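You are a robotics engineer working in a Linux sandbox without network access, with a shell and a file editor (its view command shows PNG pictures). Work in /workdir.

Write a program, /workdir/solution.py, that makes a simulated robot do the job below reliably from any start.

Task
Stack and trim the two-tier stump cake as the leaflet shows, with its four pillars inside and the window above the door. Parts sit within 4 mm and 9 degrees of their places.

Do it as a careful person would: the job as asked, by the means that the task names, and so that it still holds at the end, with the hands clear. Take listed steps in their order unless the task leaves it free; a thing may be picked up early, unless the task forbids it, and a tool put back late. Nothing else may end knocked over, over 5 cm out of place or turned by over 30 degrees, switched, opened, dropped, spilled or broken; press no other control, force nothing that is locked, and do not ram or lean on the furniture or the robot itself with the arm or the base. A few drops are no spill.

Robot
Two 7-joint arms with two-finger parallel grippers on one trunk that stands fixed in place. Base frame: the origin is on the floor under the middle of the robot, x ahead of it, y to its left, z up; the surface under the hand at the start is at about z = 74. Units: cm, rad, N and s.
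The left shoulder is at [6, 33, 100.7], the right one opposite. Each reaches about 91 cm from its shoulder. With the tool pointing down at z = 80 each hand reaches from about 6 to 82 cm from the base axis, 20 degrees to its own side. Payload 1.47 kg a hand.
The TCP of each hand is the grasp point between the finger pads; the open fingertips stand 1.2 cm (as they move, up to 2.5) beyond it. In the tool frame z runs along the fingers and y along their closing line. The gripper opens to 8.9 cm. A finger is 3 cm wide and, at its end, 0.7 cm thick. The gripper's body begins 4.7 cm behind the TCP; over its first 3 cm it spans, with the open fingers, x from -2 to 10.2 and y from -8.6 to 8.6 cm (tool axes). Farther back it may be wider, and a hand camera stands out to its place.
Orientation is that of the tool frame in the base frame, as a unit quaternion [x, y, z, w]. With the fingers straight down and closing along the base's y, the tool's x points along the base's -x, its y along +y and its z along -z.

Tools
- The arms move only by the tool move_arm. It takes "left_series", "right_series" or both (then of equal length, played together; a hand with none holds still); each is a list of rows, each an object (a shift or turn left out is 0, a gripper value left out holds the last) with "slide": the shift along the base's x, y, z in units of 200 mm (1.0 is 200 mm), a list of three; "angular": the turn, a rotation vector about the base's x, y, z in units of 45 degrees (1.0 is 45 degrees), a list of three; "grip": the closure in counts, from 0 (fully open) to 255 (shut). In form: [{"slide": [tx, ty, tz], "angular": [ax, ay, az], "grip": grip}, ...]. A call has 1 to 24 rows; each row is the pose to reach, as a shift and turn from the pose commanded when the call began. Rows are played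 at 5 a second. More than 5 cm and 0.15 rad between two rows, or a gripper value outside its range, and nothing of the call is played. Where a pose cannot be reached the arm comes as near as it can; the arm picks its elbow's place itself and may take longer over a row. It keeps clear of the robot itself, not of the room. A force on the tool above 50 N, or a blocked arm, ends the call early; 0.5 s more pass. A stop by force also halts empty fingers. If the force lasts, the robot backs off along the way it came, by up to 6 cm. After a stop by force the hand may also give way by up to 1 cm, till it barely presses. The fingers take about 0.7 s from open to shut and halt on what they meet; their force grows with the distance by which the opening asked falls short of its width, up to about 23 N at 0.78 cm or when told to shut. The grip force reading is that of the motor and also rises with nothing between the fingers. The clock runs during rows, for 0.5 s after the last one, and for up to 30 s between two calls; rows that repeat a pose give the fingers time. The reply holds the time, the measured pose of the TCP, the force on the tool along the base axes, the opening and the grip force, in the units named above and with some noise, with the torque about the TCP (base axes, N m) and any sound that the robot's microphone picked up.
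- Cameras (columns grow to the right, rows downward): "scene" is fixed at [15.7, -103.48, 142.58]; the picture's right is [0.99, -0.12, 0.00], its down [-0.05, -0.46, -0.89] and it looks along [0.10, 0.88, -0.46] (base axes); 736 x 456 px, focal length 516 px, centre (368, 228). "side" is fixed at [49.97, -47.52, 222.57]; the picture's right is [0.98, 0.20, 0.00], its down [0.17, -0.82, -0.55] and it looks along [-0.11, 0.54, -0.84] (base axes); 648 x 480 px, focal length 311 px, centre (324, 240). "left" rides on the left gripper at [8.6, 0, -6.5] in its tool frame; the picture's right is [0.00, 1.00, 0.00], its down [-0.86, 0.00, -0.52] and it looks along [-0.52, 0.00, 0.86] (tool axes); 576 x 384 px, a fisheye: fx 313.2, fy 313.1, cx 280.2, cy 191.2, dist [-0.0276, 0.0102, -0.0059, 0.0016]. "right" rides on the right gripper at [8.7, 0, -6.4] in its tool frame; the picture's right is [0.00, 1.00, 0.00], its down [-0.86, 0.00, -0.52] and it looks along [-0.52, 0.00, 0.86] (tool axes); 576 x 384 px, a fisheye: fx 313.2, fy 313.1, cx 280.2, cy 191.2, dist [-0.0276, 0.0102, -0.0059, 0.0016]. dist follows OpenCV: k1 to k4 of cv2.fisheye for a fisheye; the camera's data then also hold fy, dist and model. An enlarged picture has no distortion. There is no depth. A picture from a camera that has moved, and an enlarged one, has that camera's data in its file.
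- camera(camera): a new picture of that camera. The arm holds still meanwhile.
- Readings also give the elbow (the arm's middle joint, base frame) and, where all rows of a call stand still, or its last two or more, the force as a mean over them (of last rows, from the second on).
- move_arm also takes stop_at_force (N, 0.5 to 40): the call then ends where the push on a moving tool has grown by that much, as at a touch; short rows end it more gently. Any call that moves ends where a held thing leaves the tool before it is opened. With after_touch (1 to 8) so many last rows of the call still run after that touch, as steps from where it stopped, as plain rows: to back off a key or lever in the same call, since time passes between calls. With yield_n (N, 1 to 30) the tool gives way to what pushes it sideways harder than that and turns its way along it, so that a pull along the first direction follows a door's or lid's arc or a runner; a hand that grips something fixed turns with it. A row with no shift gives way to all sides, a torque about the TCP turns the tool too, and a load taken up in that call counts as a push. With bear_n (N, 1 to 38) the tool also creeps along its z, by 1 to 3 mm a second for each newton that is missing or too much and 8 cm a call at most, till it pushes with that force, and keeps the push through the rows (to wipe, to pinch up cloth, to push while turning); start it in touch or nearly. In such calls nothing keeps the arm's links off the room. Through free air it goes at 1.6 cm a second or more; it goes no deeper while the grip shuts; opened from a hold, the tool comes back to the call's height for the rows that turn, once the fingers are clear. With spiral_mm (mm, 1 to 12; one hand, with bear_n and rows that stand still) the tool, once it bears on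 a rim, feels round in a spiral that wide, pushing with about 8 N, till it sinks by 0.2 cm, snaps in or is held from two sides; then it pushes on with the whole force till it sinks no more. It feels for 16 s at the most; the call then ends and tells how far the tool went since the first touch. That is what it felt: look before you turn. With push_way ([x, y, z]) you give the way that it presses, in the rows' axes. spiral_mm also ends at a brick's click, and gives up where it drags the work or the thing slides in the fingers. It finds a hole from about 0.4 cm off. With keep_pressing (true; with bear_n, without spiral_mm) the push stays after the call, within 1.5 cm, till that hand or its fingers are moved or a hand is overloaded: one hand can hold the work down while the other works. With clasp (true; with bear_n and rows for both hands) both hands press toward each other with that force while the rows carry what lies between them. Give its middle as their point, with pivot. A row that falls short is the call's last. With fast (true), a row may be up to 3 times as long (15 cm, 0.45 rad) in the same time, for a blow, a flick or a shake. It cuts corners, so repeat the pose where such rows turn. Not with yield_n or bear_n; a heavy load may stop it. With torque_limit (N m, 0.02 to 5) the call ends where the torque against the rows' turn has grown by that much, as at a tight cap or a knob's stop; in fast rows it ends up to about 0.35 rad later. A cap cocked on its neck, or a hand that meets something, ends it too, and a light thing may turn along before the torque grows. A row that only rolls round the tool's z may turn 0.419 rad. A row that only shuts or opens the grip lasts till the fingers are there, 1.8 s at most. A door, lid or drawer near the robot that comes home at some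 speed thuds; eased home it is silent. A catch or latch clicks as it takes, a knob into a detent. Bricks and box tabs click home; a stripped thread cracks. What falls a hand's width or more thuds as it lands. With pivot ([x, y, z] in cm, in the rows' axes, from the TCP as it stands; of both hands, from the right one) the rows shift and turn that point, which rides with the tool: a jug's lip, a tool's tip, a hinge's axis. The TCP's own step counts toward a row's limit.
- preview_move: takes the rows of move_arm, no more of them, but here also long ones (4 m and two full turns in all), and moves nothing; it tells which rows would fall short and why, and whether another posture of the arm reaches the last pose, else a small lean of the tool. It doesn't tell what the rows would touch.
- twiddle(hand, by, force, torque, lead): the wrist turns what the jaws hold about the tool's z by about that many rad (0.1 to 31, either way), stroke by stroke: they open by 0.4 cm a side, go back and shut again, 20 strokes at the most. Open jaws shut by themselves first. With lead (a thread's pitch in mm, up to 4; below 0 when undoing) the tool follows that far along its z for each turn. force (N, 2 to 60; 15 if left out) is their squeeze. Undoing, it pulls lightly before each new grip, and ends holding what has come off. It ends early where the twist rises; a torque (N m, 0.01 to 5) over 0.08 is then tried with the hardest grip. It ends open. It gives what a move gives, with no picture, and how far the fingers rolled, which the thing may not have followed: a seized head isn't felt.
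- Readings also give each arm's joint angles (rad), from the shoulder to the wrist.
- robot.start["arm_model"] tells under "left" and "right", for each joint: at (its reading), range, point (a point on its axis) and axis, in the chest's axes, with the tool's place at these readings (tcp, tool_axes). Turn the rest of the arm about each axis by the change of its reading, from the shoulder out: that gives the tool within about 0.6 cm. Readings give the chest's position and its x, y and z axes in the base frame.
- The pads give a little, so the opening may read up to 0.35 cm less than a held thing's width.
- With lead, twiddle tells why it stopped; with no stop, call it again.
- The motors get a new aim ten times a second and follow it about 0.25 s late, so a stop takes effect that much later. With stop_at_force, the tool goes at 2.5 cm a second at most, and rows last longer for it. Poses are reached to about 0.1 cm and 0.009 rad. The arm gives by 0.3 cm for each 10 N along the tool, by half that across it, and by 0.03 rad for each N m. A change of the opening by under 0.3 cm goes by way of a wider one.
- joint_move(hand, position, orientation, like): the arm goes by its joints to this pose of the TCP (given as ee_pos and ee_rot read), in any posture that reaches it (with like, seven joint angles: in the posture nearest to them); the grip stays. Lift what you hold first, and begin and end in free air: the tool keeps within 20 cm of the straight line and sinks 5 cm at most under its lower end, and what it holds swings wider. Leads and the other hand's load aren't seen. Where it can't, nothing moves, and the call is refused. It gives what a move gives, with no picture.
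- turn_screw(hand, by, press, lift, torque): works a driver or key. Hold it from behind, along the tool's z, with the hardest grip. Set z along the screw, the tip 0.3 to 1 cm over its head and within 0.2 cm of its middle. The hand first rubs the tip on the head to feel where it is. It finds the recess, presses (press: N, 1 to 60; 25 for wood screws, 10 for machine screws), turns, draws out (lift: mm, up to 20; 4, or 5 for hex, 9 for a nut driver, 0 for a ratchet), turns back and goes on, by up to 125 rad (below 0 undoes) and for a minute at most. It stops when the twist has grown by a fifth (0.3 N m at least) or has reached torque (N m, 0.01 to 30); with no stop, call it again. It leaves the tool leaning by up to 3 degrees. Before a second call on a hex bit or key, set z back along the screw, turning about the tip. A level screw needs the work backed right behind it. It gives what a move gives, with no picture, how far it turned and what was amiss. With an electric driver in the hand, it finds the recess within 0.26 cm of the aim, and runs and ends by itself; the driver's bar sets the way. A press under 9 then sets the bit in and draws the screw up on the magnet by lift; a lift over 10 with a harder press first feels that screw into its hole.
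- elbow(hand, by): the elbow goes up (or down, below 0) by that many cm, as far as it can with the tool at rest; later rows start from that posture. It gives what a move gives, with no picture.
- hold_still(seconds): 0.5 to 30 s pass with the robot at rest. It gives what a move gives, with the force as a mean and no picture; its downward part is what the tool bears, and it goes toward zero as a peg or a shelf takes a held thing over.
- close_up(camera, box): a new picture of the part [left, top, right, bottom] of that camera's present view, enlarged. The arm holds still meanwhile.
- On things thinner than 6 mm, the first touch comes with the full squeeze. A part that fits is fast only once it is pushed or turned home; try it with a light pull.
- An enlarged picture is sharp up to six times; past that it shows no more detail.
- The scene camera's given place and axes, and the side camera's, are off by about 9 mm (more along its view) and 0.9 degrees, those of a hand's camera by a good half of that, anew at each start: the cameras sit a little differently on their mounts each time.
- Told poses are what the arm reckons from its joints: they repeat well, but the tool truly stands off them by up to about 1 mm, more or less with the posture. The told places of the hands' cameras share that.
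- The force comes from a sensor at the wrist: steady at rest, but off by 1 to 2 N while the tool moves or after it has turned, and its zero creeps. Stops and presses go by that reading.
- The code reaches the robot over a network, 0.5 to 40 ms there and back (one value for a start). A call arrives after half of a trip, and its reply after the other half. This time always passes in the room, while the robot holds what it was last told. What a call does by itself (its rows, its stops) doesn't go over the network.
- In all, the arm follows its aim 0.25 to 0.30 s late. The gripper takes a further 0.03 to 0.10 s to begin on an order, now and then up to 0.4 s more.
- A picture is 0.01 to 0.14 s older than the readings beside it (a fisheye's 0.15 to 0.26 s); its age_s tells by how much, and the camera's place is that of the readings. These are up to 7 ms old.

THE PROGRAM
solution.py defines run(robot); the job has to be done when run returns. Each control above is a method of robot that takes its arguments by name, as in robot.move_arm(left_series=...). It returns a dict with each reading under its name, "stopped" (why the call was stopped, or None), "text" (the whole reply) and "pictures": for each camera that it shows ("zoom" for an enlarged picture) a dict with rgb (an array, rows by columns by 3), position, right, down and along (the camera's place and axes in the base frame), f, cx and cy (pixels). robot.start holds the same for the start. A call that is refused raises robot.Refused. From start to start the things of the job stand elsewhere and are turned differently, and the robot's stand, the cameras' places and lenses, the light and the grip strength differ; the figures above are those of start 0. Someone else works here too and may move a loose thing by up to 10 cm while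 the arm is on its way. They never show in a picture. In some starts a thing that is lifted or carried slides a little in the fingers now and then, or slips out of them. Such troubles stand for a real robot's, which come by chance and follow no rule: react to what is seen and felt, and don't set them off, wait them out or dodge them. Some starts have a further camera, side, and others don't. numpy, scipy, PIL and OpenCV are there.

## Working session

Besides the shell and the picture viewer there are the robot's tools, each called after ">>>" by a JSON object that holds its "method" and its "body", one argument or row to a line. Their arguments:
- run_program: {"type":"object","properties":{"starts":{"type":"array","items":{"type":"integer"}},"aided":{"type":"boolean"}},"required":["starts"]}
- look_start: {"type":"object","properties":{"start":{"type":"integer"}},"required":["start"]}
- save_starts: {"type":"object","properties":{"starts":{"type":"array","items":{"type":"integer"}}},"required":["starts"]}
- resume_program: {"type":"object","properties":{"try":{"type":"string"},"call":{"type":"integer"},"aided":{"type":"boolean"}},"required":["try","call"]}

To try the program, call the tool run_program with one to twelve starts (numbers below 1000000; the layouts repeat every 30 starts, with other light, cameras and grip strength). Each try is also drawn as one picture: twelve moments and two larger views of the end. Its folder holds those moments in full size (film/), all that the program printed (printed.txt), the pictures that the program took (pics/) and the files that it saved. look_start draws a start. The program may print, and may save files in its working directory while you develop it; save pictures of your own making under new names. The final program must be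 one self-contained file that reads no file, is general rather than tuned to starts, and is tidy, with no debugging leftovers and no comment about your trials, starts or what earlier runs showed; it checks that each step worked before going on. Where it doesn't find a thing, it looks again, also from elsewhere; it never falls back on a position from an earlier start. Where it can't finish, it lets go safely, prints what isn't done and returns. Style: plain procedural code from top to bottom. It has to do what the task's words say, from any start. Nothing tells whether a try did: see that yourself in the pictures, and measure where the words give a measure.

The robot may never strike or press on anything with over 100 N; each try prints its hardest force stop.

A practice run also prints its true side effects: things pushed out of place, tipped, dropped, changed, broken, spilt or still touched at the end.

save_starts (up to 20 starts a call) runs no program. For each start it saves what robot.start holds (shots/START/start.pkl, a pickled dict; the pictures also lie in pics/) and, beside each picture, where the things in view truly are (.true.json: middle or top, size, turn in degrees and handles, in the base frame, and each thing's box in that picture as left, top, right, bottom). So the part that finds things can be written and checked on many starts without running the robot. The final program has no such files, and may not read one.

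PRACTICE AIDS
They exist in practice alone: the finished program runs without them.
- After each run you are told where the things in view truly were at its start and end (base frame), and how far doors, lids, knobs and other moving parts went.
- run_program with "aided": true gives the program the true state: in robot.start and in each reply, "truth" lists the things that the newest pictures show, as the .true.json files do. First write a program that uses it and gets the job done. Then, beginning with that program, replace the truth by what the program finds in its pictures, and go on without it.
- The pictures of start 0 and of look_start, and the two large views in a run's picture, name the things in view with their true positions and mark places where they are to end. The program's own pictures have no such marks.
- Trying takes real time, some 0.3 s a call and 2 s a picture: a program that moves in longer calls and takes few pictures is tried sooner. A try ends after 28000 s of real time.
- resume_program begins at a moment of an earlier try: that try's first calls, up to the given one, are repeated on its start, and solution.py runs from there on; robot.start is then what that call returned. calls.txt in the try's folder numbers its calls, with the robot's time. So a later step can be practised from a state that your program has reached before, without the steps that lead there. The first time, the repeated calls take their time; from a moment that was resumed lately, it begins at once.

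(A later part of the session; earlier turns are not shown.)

>>> {"method": "run_program", "body": {
  "starts": [1,2,4,5],
  "aided": true
}}

```text
start 1: the program ran to its end; ended at 1497 s after 951 calls; force stops 1, the hardest at 50 N; side effects: none; picture: runs/012_start1/film.png
truly, at the start (base frame, cm): large stump tier middle [46.5, -5.0, 79.1], turned -92.0 degrees; cake pillar middle [59.3, 31.3, 79.1], turned -88.0 degrees; cake pillar middle [59.5, 26.1, 79.1], turned -88.0 degrees; cake pillar middle [59.6, 20.9, 79.1], turned -88.0 degrees; cake pillar middle [59.7, 15.7, 79.1], turned -88.0 degrees; small stump tier middle [50.9, -36.1, 80.6], turned -88.0 degrees; beeswax candle middle [53.9, 26.3, 78.2], turned -88.0 degrees; beeswax candle middle [54.0, 22.3, 78.2], turned -88.0 degrees; beeswax candle middle [54.1, 18.3, 78.2], turned -88.0 degrees; marzipan toadstool middle [30.6, 14.4, 75.0], turned -157.0 degrees; marzipan toadstool middle [45.9, 37.7, 75.0], turned 122.0 degrees; marzipan shelf fungus middle [35.5, -32.6, 75.5], turned 176.0 degrees; marzipan shelf fungus middle [27.9, -41.0, 74.7], turned -78.0 degrees; marzipan shelf fungus middle [38.4, -51.8, 74.7], turned -147.0 degrees; marzipan fairy door middle [40.7, 29.1, 76.6], turned -159.0 degrees; marble door board middle [38.2, 20.0, 74.4], turned -90.0 degrees
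truly, at the end (base frame, cm): large stump tier middle [46.7, -4.5, 79.1], turned -91.0 degrees; cake pillar middle [50.8, -2.5, 79.8], turned -135.0 degrees; cake pillar middle [50.8, -6.5, 79.8], turned -114.0 degrees; cake pillar middle [46.6, -2.4, 79.8], turned -123.0 degrees; cake pillar middle [46.5, -6.5, 79.8], turned -68.0 degrees; small stump tier middle [48.7, -4.5, 87.0], turned -90.0 degrees; beeswax candle middle [53.9, 26.3, 78.2], turned -88.0 degrees; beeswax candle middle [54.0, 22.3, 78.2], turned -88.0 degrees; beeswax candle middle [54.1, 18.3, 78.2], turned -88.0 degrees; marzipan toadstool middle [30.6, 14.4, 75.0], turned -157.0 degrees; marzipan toadstool middle [45.9, 37.7, 75.0], turned 122.0 degrees; marzipan shelf fungus middle [35.4, -32.5, 75.5], turned 176.0 degrees; marzipan shelf fungus middle [73.4, 26.5, 74.7], turned -135.0 degrees; marzipan shelf fungus middle [42.7, -13.2, 78.2], turned -25.0 degrees; marzipan fairy door middle [37.3, -4.3, 77.8], turned -91.0 degrees; marble marzipan board middle [39.1, -32.4, 74.4], turned -91.0 degrees
Not done: fungus, fungus, toadstool, toadstool, candle, candle, candle
calls 951 sim 1497 real 1345 robot 1249 flags 28 ['plan_for -> right fam8 c8.1 final False w6.0 pick [26.79, -4', 'free_move -> FAILED right to [31.2, 39.21, 80.91] h-135.0 t1', 'plan_for -> left fam104 c9.5 final False w5.7 pick [45.42, -', 'feel_in -> FAILED']

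start 2: the program ran to its end; ended at 949 s after 600 calls; force stops 0; side effects: none; picture: runs/012_start2/film.png
truly, at the start (base frame, cm): large stump tier middle [59.9, 4.0, 79.1], turned -91.0 degrees; cake pillar middle [64.4, 40.1, 79.1], turned -93.0 degrees; cake pillar middle [64.2, 34.9, 79.1], turned -93.0 degrees; cake pillar middle [63.9, 29.7, 79.1], turned -93.0 degrees; cake pillar middle [63.7, 24.5, 79.1], turned -93.0 degrees; small stump tier middle [65.3, -22.0, 80.6], turned -69.0 degrees; beeswax candle middle [58.6, 35.6, 78.2], turned -93.0 degrees; beeswax candle middle [58.4, 31.6, 78.2], turned -93.0 degrees; beeswax candle middle [58.2, 27.6, 78.2], turned -93.0 degrees; marzipan toadstool middle [47.6, 29.8, 75.8], turned 166.0 degrees; marzipan toadstool middle [71.5, 33.8, 75.0], turned 11.0 degrees; marzipan shelf fungus middle [46.7, -36.9, 75.2], turned 96.0 degrees; marzipan shelf fungus middle [47.5, -29.6, 75.7], turned -110.0 degrees; marzipan shelf fungus middle [59.1, -36.5, 75.3], turned 47.0 degrees; marzipan fairy door middle [40.2, 13.2, 76.6], turned 60.0 degrees; marble marzipan board middle [52.2, -28.4, 74.4], turned -85.0 degrees
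truly, at the end (base frame, cm): large stump tier middle [59.8, 4.0, 79.1], turned -91.0 degrees; cake pillar middle [64.0, 6.0, 79.8], turned -46.0 degrees; cake pillar middle [63.9, 1.8, 79.8], turned -21.0 degrees; cake pillar middle [59.8, 6.0, 79.8], turned -116.0 degrees; cake pillar middle [59.7, 1.8, 79.8], turned 151.0 degrees; small stump tier middle [61.9, 3.9, 87.0], turned -91.0 degrees; beeswax candle middle [58.6, 35.6, 78.2], turned -93.0 degrees; beeswax candle middle [58.4, 31.6, 78.2], turned -93.0 degrees; beeswax candle middle [58.2, 27.6, 78.2], turned -93.0 degrees; marzipan toadstool middle [47.6, 29.8, 75.8], turned 166.0 degrees; marzipan toadstool middle [71.5, 33.8, 75.0], turned 11.0 degrees; marzipan shelf fungus middle [53.0, -2.6, 81.0], turned -45.0 degrees; marzipan shelf fungus middle [41.0, 47.6, 74.7], turned 135.0 degrees; marzipan shelf fungus middle [56.1, -4.8, 78.2], turned -24.0 degrees; marzipan fairy door middle [50.4, 4.1, 77.8], turned -90.0 degrees; marble door board middle [46.8, 33.8, 74.4], turned -70.0 degrees
Not done: fungus, fungus, toadstool, toadstool, candle, candle, candle
calls 600 sim 949 real 831 robot 694 flags 19 ['REFUSED joint_move it found no way there; nothing moved', 'plan_for -> right fam24 c5.4 final False w5.0 pick [40.59, 1', 'sits -> FALSE partly [0.0, -0.0, 0.53, 2.4, 0.1, -0.4] ERR [', 'sits -> FALSE partly [0.01, 0.01, 0.49, 3.1, 0.1, 0.0] ERR [']

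start 4: the program ran to its end; ended at 435 s after 268 calls; force stops 0; side effects: none; picture: runs/012_start4/film.png
truly, at the start (base frame, cm): large stump tier middle [52.0, -0.1, 79.1], turned -89.0 degrees; cake pillar middle [63.2, 40.9, 79.1], turned -88.0 degrees; cake pillar middle [63.4, 35.7, 79.1], turned -88.0 degrees; cake pillar middle [63.6, 30.5, 79.1], turned -88.0 degrees; cake pillar middle [63.8, 25.3, 79.1], turned -88.0 degrees; small stump tier middle [61.6, -31.9, 80.6], turned -111.0 degrees; beeswax candle middle [57.8, 35.9, 78.2], turned -88.0 degrees; beeswax candle middle [57.9, 31.9, 78.2], turned -88.0 degrees; beeswax candle middle [58.1, 27.9, 78.2], turned -88.0 degrees; marzipan toadstool middle [35.6, 28.8, 75.0], turned 47.0 degrees; marzipan toadstool middle [49.1, 18.5, 75.0], turned 178.0 degrees; marzipan shelf fungus middle [33.0, -9.4, 74.7], turned 39.0 degrees; marzipan shelf fungus middle [58.1, -17.8, 74.7], turned -90.0 degrees; marzipan shelf fungus middle [47.9, -45.7, 74.7], turned 179.0 degrees; marzipan fairy door middle [47.7, 37.6, 76.6], turned -144.0 degrees; marble door board middle [43.8, 27.4, 74.4], turned -115.0 degrees
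truly, at the end (base frame, cm): large stump tier middle [52.0, -0.1, 79.1], turned -89.0 degrees; cake pillar middle [56.0, 2.1, 79.8], turned -119.0 degrees; cake pillar middle [56.2, -2.2, 79.8], turned -116.0 degrees; cake pillar middle [51.8, 2.1, 79.8], turned 8.0 degrees; cake pillar middle [52.0, -2.1, 79.8], turned -14.0 degrees; small stump tier middle [51.3, -0.8, 87.8], turned -83.0 degrees; beeswax candle middle [57.8, 35.9, 78.2], turned -88.0 degrees; beeswax candle middle [57.9, 31.9, 78.2], turned -88.0 degrees; beeswax candle middle [58.1, 27.9, 78.2], turned -88.0 degrees; marzipan toadstool middle [35.6, 28.8, 75.0], turned 47.0 degrees; marzipan toadstool middle [49.1, 18.5, 75.0], turned 178.0 degrees; marzipan shelf fungus middle [33.0, -9.4, 74.7], turned 39.0 degrees; marzipan shelf fungus middle [58.1, -17.8, 74.7], turned -90.0 degrees; marzipan shelf fungus middle [47.9, -45.7, 74.7], turned 179.0 degrees; marzipan fairy door middle [47.7, 37.6, 76.6], turned -144.0 degrees; marble marzipan board middle [42.2, -28.5, 74.4], turned -90.0 degrees
Not done: tier, door, fungus, fungus, fungus, toadstool, toadstool, candle, candle, candle
calls 268 sim 435 real 388 robot 306 flags 5 ['go_to_best -> FAILED', 'measure_base -> False ERR [28.0, 18.7, 0.0] yaw -70/-89 tilt', 'insert -> FALSE', 'locate -> FALSE']

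start 5: the program ran to its end; ended at 984 s after 668 calls; force stops 0; side effects: none; picture: runs/012_start5/film.png
truly, at the start (base frame, cm): large stump tier middle [52.5, 11.1, 79.1], turned -92.0 degrees; cake pillar middle [63.8, 45.7, 79.1], turned -96.0 degrees; cake pillar middle [63.3, 40.5, 79.1], turned -96.0 degrees; cake pillar middle [62.8, 35.3, 79.1], turned -96.0 degrees; cake pillar middle [62.3, 30.2, 79.1], turned -96.0 degrees; small stump tier middle [60.8, -17.6, 80.6], turned -96.0 degrees; beeswax candle middle [57.8, 41.5, 78.2], turned -96.0 degrees; beeswax candle middle [57.4, 37.5, 78.2], turned -96.0 degrees; beeswax candle middle [57.0, 33.5, 78.2], turned -96.0 degrees; marzipan toadstool middle [47.7, 55.4, 75.0], turned -46.0 degrees; marzipan toadstool middle [44.4, 36.1, 75.8], turned -17.0 degrees; marzipan shelf fungus middle [35.5, -6.8, 75.1], turned 100.0 degrees; marzipan shelf fungus middle [34.6, -21.2, 75.2], turned 177.0 degrees; marzipan shelf fungus middle [61.6, -29.9, 74.7], turned -78.0 degrees; marzipan fairy door middle [37.9, 42.5, 75.9], turned 37.0 degrees; marble door board middle [43.0, 33.2, 74.4], turned -108.0 degrees
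truly, at the end (base frame, cm): large stump tier middle [52.5, 11.1, 79.1], turned -92.0 degrees; cake pillar middle [56.6, 13.1, 79.8], turned -127.0 degrees; cake pillar middle [56.5, 8.9, 79.8], turned -76.0 degrees; cake pillar middle [52.4, 13.2, 79.8], turned -91.0 degrees; cake pillar middle [52.3, 9.1, 79.8], turned -61.0 degrees; small stump tier middle [54.4, 11.1, 87.0], turned -92.0 degrees; beeswax candle middle [53.0, 11.2, 92.4], turned -151.0 degrees; beeswax candle middle [54.9, 13.5, 92.4], turned -91.0 degrees; beeswax candle middle [54.7, 8.8, 92.4], turned -162.0 degrees; marzipan toadstool middle [47.2, 16.4, 85.1], turned 0.0 degrees; marzipan toadstool middle [46.6, 6.2, 85.1], turned 104.0 degrees; marzipan shelf fungus middle [45.5, 4.6, 81.0], turned -47.0 degrees; marzipan shelf fungus middle [46.0, 18.1, 80.4], turned -137.0 degrees; marzipan shelf fungus middle [48.6, 2.4, 78.2], turned -24.0 degrees; marzipan fairy door middle [43.2, 11.5, 77.8], turned -92.0 degrees; marble door board middle [43.0, 33.2, 74.4], turned -108.0 degrees
The cake is stacked and trimmed.
calls 668 sim 984 real 943 robot 847 flags 7 ['insert -> FALSE', 'feel_in -> FAILED', 'feel_in -> FAILED', 'sits -> FALSE partly [-0.07, 0.01, 0.43, 2.9, 0.2, -0.4] ERR']
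```

```bash
cd /workdir && awk '/=== tier/{p=1} p' runs/012_start5/log.txt | grep -v "fit measure_base\|fit sits\|fit grasp\|fit measure_held\|find_tier" | cut -c1-175
```

```text
 163   249 fit_part === tier
 171   262    fit measure_tier [-0.08, 0.13, 0.01, 0.1, 0.2, -1.2] sup 0.86
 171   262  plan_for -> right fam1 c0.4 final True w8.9 pick [58.96, -17.06, 82.16] h158.8 t179.8 put [52.74, 11.42, 88.5] h163.0 t180.0
 180   280  grasp -> True open 8.48 gf 8.4 at [60.65, -17.7, 78.05] h-96.1 t0.6 ERR [-0.13, -0.11, 0.1] yaw -96/-96 tilt 1/0
 181   282  stop stopped in row 5 (right hand): the held thing left the tool; the commanded pose is now the None [58.92, -17.04, 85.32] F [-1.5, 0.5, -0.5]
 182   283  insert -> FALSE
 182   283  take_stock 
 203   310    fit find_rack [0.09, 0.23, -0.0, -0.0, -0.0, -1.8] sup 0.48
 203   310   find_rack -> [60.44, 38.09, 74.0] h-95.8 t0.0
 203   310   find_boards -> [('[43.16, 33.15, 74.0] h71.6 t0.0', [10.3, 10.3]), ('[41.3, -18.29, 74.0] h86.9 t0.0', [24.3, 10.3])]
 203   310   recognise -> door [37.96, 42.58, 76.11] h36.5 t40.9 0.65 n2
 203   310   recognise -> fungus [35.57, -6.92, 75.25] h100.1 t19.4 0.32 n5
 203   310   recognise -> fungus [34.57, -21.49, 75.04] h-179.9 t14.6 0.24 n5
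 203   310   recognise -> fungus [61.7, -30.05, 74.56] h-77.7 t0.4 0.65 n2
 203   310   recognise -> toadstool [44.72, 36.98, 75.59] h74.8 t73.5 0.52 n2
 203   310   recognise -> toadstool [48.54, 56.07, 74.86] h41.8 t74.9 0.43 n3
 211   334    fit measure_tier [0.04, 0.28, -0.09, 0.8, -0.6, 1.3] sup 0.77
 211   334  plan_for -> right fam1 c0.0 final True w8.9 pick [59.49, -17.47, 82.03] h156.3 t179.0 put [52.74, 11.42, 88.5] h163.0 t180.0
 221   354  grasp -> True open 8.37 gf 13.0 at [61.17, -18.17, 77.93] h-99.2 t0.8 ERR [-0.15, -0.14, -0.02] yaw -99/-99 tilt 1/0
 226   360   measure_base -> True ERR [-0.13, -0.14, 0.0] yaw -92/-92 tilt 0/0
 229   363   measure_held -> True ERR [-0.18, -0.02, 0.17] yaw -92/-92 tilt 1/1
 232   368   feel_in -> in at [-0.01, -0.0, 0.46, 0.1, -0.0, -0.1]
 233   370    stop touch 3 [52.69, 11.56, 88.58] F [-0.3, 0.3, -2.3]
 233   370   push_home -> True end [-0.06, -0.01, 0.18, 0.2, 0.1, -0.1]
 237   375  sits -> home [0.01, -0.01, 0.08, -0.1, -0.1, 1.3] ERR [-0.03, -0.12, 0.08] yaw -91/-90 tilt 0/0
 237   375 fit_part === door
 245   384    recognise -> door [37.92, 42.43, 75.95] h37.2 t42.9 0.93 n2
 245   384  plan_for -> left fam2 c4.6 final True w5.0 pick [38.49, 41.68, 77.92] h-52.8 t147.1 put [41.05, 11.33, 78.74] h178.1 t170.0
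 253   398  grasp -> True open 3.41 gf 11.0 at [37.9, 42.41, 75.97] h37.0 t43.3 ERR [0.04, -0.15, -0.0] yaw 37/37 tilt 43/43
 258   404   measure_base -> True ERR [-0.12, -0.19, 0.01] yaw -92/-92 tilt 0/0
 262   408   measure_held -> True ERR [-0.11, -0.17, 0.1] yaw -92/-92 tilt 4/4
 265   412    stop touch 2.5 [37.2, 11.52, 79.32] F [0.1, 0.0, 0.5]
 268   416    stop touch 2.5 [37.72, 11.49, 79.42] F [-0.5, -0.2, 0.2]
 271   419    stop touch 2.5 [37.6, 11.5, 79.2] F [-0.7, 0.3, -0.4]
 274   424    stop touch 2.5 [37.8, 11.42, 79.5] F [-0.9, -0.5, -0.2]
 277   428    stop touch 2.5 [37.61, 11.49, 79.14] F [-0.6, 0.0, 0.0]
 280   432    stop touch 2.5 [37.81, 11.38, 79.59] F [-0.5, -0.1, -0.4]
 281   433   feel_in -> FAILED
 286   437   measure_base -> True ERR [-0.13, -0.17, 0.01] yaw -92/-92 tilt 0/0
 289   440   measure_held -> True ERR [-0.03, -0.17, 0.16] yaw -92/-91 tilt 17/19
 292   444    stop touch 2.5 [36.79, 11.57, 78.71] F [-0.3, 0.1, 1.0]
 295   447    stop touch 2.5 [36.54, 11.59, 78.64] F [-1.3, 0.2, -0.6]
 298   450    stop touch 2.5 [36.52, 11.55, 78.48] F [-1.4, 0.1, 0.1]
 301   455   feel_in -> in at [-0.01, -2.19, 0.21, 0.1, 0.2, 0.1]
 303   460    stop touch 3 [40.09, 11.47, 78.79] F [-1.0, 0.1, -0.8]
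 303   460   push_home -> True end [-0.01, 0.03, 0.15, 0.0, -0.2, -0.2]
 310   467  sits -> home [-0.01, 0.05, 0.02, -2.3, -0.2, -0.0] ERR [-0.08, -0.23, 0.08] yaw -92/-92 tilt 2/0
 310   467 fit_part === fungus
 318   480    recognise -> fungus [61.65, -30.02, 74.52] h-77.9 t0.9 0.83 n2
 318   480  plan_for -> right fam0 c3.4 final True w6.0 pick [59.85, -30.39, 76.54] h-167.9 t176.8 put [47.8, 0.69, 80.15] h-114.1 t176.0
 326   496  grasp -> True open 4.52 gf 8.1 at [61.68, -29.99, 74.53] h-77.8 t0.8 ERR [-0.04, -0.11, -0.02] yaw -78/-78 tilt 1/0
 331   501   measure_base -> True ERR [-0.16, -0.22, 0.02] yaw -92/-92 tilt 0/0
 335   506   measure_held -> True ERR [-0.08, -0.15, 0.08] yaw -24/-24 tilt 0/1
 338   511   feel_in -> in at [0.01, -2.21, -0.01, 0.3, 0.2, 0.1]
 340   516    stop touch 3 [47.76, 0.41, 80.18] F [-0.1, -0.6, -0.3]
 340   516   push_home -> True end [0.01, 0.09, -0.03, -0.2, -0.0, -0.1]
 343   519  sits -> home [0.04, 0.07, -0.08, 2.2, 0.0, -0.5] ERR [-0.04, -0.14, 0.03] yaw -24/-24 tilt 2/3
 343   519 fit_part === fungus
 350   527    recognise -> fungus [35.37, -6.96, 74.95] h99.6 t16.3 0.93 n2
 350   527  plan_for -> left fam0 c3.0 final True w6.0 pick [36.57, -6.58, 77.38] h10.4 t167.6 put [44.25, 3.18, 82.34] h-136.4 t176.0
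 360   547  grasp -> True open 4.52 gf 9.9 at [35.44, -6.92, 74.96] h99.3 t16.2 ERR [0.02, -0.1, 0.04] yaw 99/100 tilt 16/17
 365   555   measure_base -> True ERR [-0.09, -0.22, 0.03] yaw -92/-92 tilt 0/0
 368   560   measure_held -> True ERR [0.07, -0.09, 0.06] yaw -47/-47 tilt 0/1
 371   564    stop touch 2.5 [42.36, 1.4, 82.29] F [-0.2, -0.6, -0.2]
 374   569    stop touch 2.5 [42.32, 1.39, 82.41] F [-0.8, -0.4, 0.0]
 377   573    stop touch 2.5 [42.32, 1.42, 82.3] F [-0.7, -1.0, -0.2]
 380   578    stop touch 2.5 [42.36, 1.36, 82.55] F [-0.3, -0.6, 0.1]
 383   582    stop touch 2.5 [42.32, 1.4, 82.17] F [-0.4, -0.6, -0.2]
 386   587    stop touch 2.5 [42.33, 1.41, 82.61] F [-0.7, -0.6, -0.2]
 387   588   feel_in -> FAILED
 392   594   measure_base -> True ERR [-0.07, -0.18, 0.05] yaw -92/-92 tilt 0/0
 395   598   measure_held -> True ERR [0.06, -0.16, 0.07] yaw -46/-46 tilt 0/1
 398   603    stop touch 2.5 [42.28, 1.43, 82.34] F [-0.4, -0.8, 0.0]
 401   607    stop touch 2.5 [42.3, 1.4, 82.47] F [-0.5, -0.6, 0.0]
 404   611    stop touch 2.5 [42.33, 1.4, 82.32] F [-0.6, -1.1, -0.3]
 407   615    stop touch 2.5 [42.29, 1.41, 82.52] F [-0.7, -0.6, 0.0]
 410   619    stop touch 2.5 [42.3, 1.41, 82.16] F [-0.4, -0.1, -0.4]
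 413   624   feel_in -> in at [0.11, -2.15, 0.32, 0.6, 0.1, -0.1]
 414   627    stop touch 4 [43.58, 2.63, 82.65] F [1.0, 1.0, 1.1]
 416   628    stop touch 4 [43.5, 2.59, 82.61] F [1.7, 0.4, 0.7]
 419   633    stop touch 3 [44.26, 3.35, 82.8] F [-0.6, -0.8, -0.2]
 419   633   push_home -> True end [-0.04, 0.03, 0.42, -0.2, -0.1, -0.1]
 425   640  sits -> FALSE partly [-0.07, 0.01, 0.43, 2.9, 0.2, -0.4] ERR [0.05, -0.12, -0.06] yaw -47/-46 tilt 3/3
 433   652  grasp -> True open 4.52 gf 9.6 at [45.68, 4.59, 80.81] h-46.6 t2.9 ERR [0.09, -0.1, -0.04] yaw -47/-46 tilt 3/3
 434   654   stop touch 3 [44.25, 3.27, 82.67] F [-0.6, -1.0, -0.2]
 434   654  push_home -> True end [-0.07, 0.08, 0.44, 2.8, 0.2, 0.0]
 440   661  sits -> home [-0.04, 0.05, 0.39, 3.0, 0.3, -0.5] ERR [-0.0, -0.11, -0.1] yaw -47/-47 tilt 3/3
 440   661 fit_part === fungus
 442   664   inspect -> FALSE
 442   664   take_stock 
 462   688     fit find_rack [-0.08, 0.02, -0.0, -0.0, -0.0, 0.1] sup 0.34
 462   688    find_rack -> [60.24, 38.08, 74.0] h-95.9 t0.0
 462   688    find_boards -> [('[43.08, 33.01, 74.0] h71.6 t0.0', [10.3, 10.2]), ('[41.33, -18.28, 74.0] h87.0 t0.0', [24.2, 10.3])]
 462   688    recognise -> fungus [34.6, -21.49, 75.13] h178.0 t12.2 0.34 n5
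 462   688    recognise -> toadstool [44.73, 36.98, 75.81] h73.7 t76.1 0.46 n4
 462   688    recognise -> toadstool [48.42, 55.96, 74.82] h46.2 t72.9 0.46 n2
 470   707    recognise -> fungus [34.56, -21.54, 75.12] h177.0 t12.2 0.88 n2
 470   707  plan_for -> left fam44 c3.6 final True w6.0 pick [34.2, -19.64, 77.25] h86.1 t167.1 put [44.94, 19.09, 82.57] h132.5 t176.0
 478   723  grasp -> True open 4.52 gf 10.0 at [34.56, -21.48, 75.12] h176.8 t12.1 ERR [-0.06, -0.15, 0.06] yaw 177/177 tilt 12/12
 483   729   measure_base -> True ERR [-0.09, -0.12, 0.05] yaw -92/-92 tilt 0/0
 486   732   measure_held -> True ERR [-0.07, -0.19, 0.08] yaw -137/-137 tilt 0/0
 489   737   feel_in -> in at [-0.02, -2.26, 0.04, 0.1, 0.0, 0.0]
 491   741    stop touch 3 [44.99, 19.21, 82.59] F [-0.8, -0.1, -0.3]
 491   741   push_home -> True end [-0.02, -0.03, 0.0, -0.0, -0.0, 0.0]
 494   744  sits -> home [0.0, -0.08, -0.05, 2.6, -0.2, 0.3] ERR [-0.06, -0.18, 0.08] yaw -137/-137 tilt 3/3
 494   744 fit_part === toadstool
 500   753    recognise -> toadstool [48.38, 55.92, 74.75] h44.0 t73.3 0.83 n2
 500   753  plan_for -> left fam0 c4.6 final True w4.4 pick [46.06, 53.68, 77.14] h44.0 t144.7 put [47.23, 17.73, 88.03] h88.0 t142.0
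 508   768  grasp -> True open 2.99 gf 11.3 at [48.37, 55.91, 74.76] h44.3 t73.5 ERR [0.04, -0.1, 0.02] yaw 44/-46 tilt 73/73
 511   771      REFUSED joint_move it found no way there; nothing moved
 514   776   measure_base -> True ERR [-0.01, -0.12, 0.07] yaw -92/-92 tilt 0/0
 517   779   measure_held -> True ERR [-0.0, 0.05, 0.05] yaw 88/-1 tilt 0/0
 520   784   feel_in -> in at [-0.01, 0.06, 1.55, -0.0, 0.4, -0.0]
 522   788    stop touch 3 [47.32, 17.62, 88.07] F [-0.2, 0.2, 0.5]
 522   788   push_home -> True end [0.04, -0.0, -0.06, -0.0, -0.1, -0.0]
 525   791  sits -> home [0.14, 0.03, 0.0, -0.3, -2.6, 0.1] ERR [0.03, 0.06, 0.09] yaw 88/0 tilt 3/0
 525   791 fit_part === toadstool
 531   799    recognise -> toadstool [44.73, 36.83, 75.44] h72.6 t71.2 0.91 n2
 531   799  plan_for -> left fam0 c3.6 final True w4.4 pick [43.8, 33.84, 77.94] h72.6 t146.8 put [45.38, 5.86, 88.04] h-167.0 t142.0
 539   815  grasp -> True open 2.99 gf 11.0 at [44.73, 36.82, 75.45] h72.5 t71.4 ERR [0.06, -0.11, -0.06] yaw 73/-17 tilt 71/72
 544   824   measure_base -> True ERR [-0.14, -0.22, 0.06] yaw -92/-92 tilt 0/0
 547   827   measure_held -> True ERR [0.03, -0.14, -0.0] yaw -167/104 tilt 0/1
 550   832   feel_in -> in at [0.03, -0.03, 1.53, -0.0, 0.4, -0.4]
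 552   836    stop touch 3 [45.28, 5.79, 87.96] F [0.7, 0.3, 1.5]
 552   836   push_home -> True end [-0.02, 0.03, -0.11, -0.0, -0.0, 0.0]
 555   840  sits -> home [0.14, 0.05, -0.02, -0.0, -2.2, -0.1] ERR [-0.11, -0.21, 0.06] yaw -167/104 tilt 2/0
 555   840 fit_part === candle
 555   840  plan_for -> left fam0 c0.0 final True w2.1 pick [57.77, 41.35, 81.58] h54.1 t180.0 put [53.08, 10.82, 95.87] h-0.7 t179.8
 564   854  grasp -> True open 0.88 gf 17.9 at [57.61, 41.08, 74.5] h-95.9 t0.6 ERR [-0.2, -0.46, 0.05] yaw -96/-96 tilt 1/0
 570   861   measure_base -> True ERR [0.08, -0.18, 0.12] yaw -91/-91 tilt 0/0
 572   862   measure_held -> True ERR [-0.24, -0.16, 0.32] yaw -151/-150 tilt 4/1
 575   867   feel_in -> in at [0.04, 0.02, 1.44, -0.0, 0.1, 0.2]
 577   871    stop touch 3 [53.26, 10.9, 95.71] F [-0.4, 0.0, 0.3]
 577   871   push_home -> True end [0.02, 0.02, 0.14, 0.3, -0.2, -0.2]
 580   874  sits -> home [-0.13, 0.06, 0.04, 0.6, -0.6, -1.2] ERR [-0.05, -0.1, 0.17] yaw -152/-149 tilt 1/5
 580   874 fit_part === candle
 580   874  plan_for -> left fam0 c0.8 final True w2.1 pick [57.35, 37.37, 81.58] h54.1 t180.0 put [55.03, 13.22, 95.85] h59.3 t179.8
 588   886  grasp -> True open 0.88 gf 18.3 at [57.24, 37.07, 74.5] h-95.9 t0.6 ERR [-0.17, -0.46, 0.05] yaw -96/-96 tilt 1/0
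 594   893   measure_base -> True ERR [0.08, -0.2, 0.13] yaw -91/-91 tilt 0/0
 597   896   measure_held -> True ERR [-0.13, -0.34, 0.27] yaw -90/-90 tilt 4/1
 600   901   feel_in -> in at [-0.01, -0.03, 1.39, -0.4, 0.3, -0.3]
 602   904    stop touch 3 [55.11, 13.42, 95.7] F [-0.5, -0.4, 0.5]
 602   904   push_home -> True end [0.01, -0.03, 0.16, 0.1, -0.1, 0.3]
 605   907  sits -> home [-0.05, 0.04, 0.04, 0.8, -1.5, 0.2] ERR [-0.08, -0.25, 0.16] yaw -91/-90 tilt 2/5
 605   907 fit_part === candle
 605   907  plan_for -> left fam0 c0.4 final True w2.1 pick [56.94, 33.39, 81.58] h24.1 t180.0 put [54.97, 8.41, 95.86] h-60.8 t179.8
 613   920  grasp -> True open 0.91 gf 18.0 at [57.3, 33.47, 74.51] h-95.9 t0.7 ERR [0.26, -0.02, 0.06] yaw -96/-96 tilt 1/0
 618   926   measure_base -> True ERR [0.07, -0.22, 0.12] yaw -91/-91 tilt 0/0
 621   928   measure_held -> True ERR [0.14, -0.29, 0.66] yaw 179/179 tilt 2/0
 624   934   feel_in -> in at [-0.0, -0.0, 1.34, -0.2, -0.0, -0.3]
 626   936    stop touch 3 [55.08, 8.25, 95.72] F [-0.1, -0.1, 1.8]
 629   940    stop touch 3 [55.14, 8.13, 95.74] F [-0.3, 0.4, 1.5]
 632   942    stop touch 3 [55.03, 8.3, 95.72] F [-0.2, -0.3, 1.5]
 635   946    stop touch 3 [55.12, 8.13, 95.71] F [-0.1, 0.6, 1.7]
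 638   948    stop touch 3 [55.0, 8.39, 95.75] F [-0.1, -0.4, 1.3]
 638   948   push_home -> False end [0.04, -0.13, 0.52, 0.3, -0.0, -0.0]
 643   954   measure_base -> True ERR [0.09, -0.17, 0.11] yaw -93/-92 tilt 0/0
 646   956   measure_held -> True ERR [0.09, -0.26, 0.68] yaw 177/-160 tilt 1/2
 649   962   feel_in -> in at [-0.06, 0.0, 1.41, 0.1, 0.1, -0.0]
 651   964    stop touch 3 [54.9, 8.32, 95.72] F [0.4, -0.5, 1.6]
 654   968    stop touch 3 [54.98, 8.28, 95.71] F [-0.4, 0.3, 1.4]
 657   970    stop touch 3 [54.82, 8.43, 95.78] F [-0.1, -1.1, 0.5]
 660   973    stop touch 3 [54.99, 8.24, 95.68] F [-0.1, 0.4, 2.0]
 663   976    stop touch 3 [54.85, 8.49, 95.73] F [-0.1, -0.5, 1.1]
 663   976   push_home -> True end [0.04, -0.13, 0.5, -0.1, -0.1, -0.3]
 666   979  sits -> home [0.03, 0.06, 0.14, 3.9, 1.5, 1.2] ERR [-0.03, -0.08, 0.24] yaw 179/-162 tilt 4/0
```

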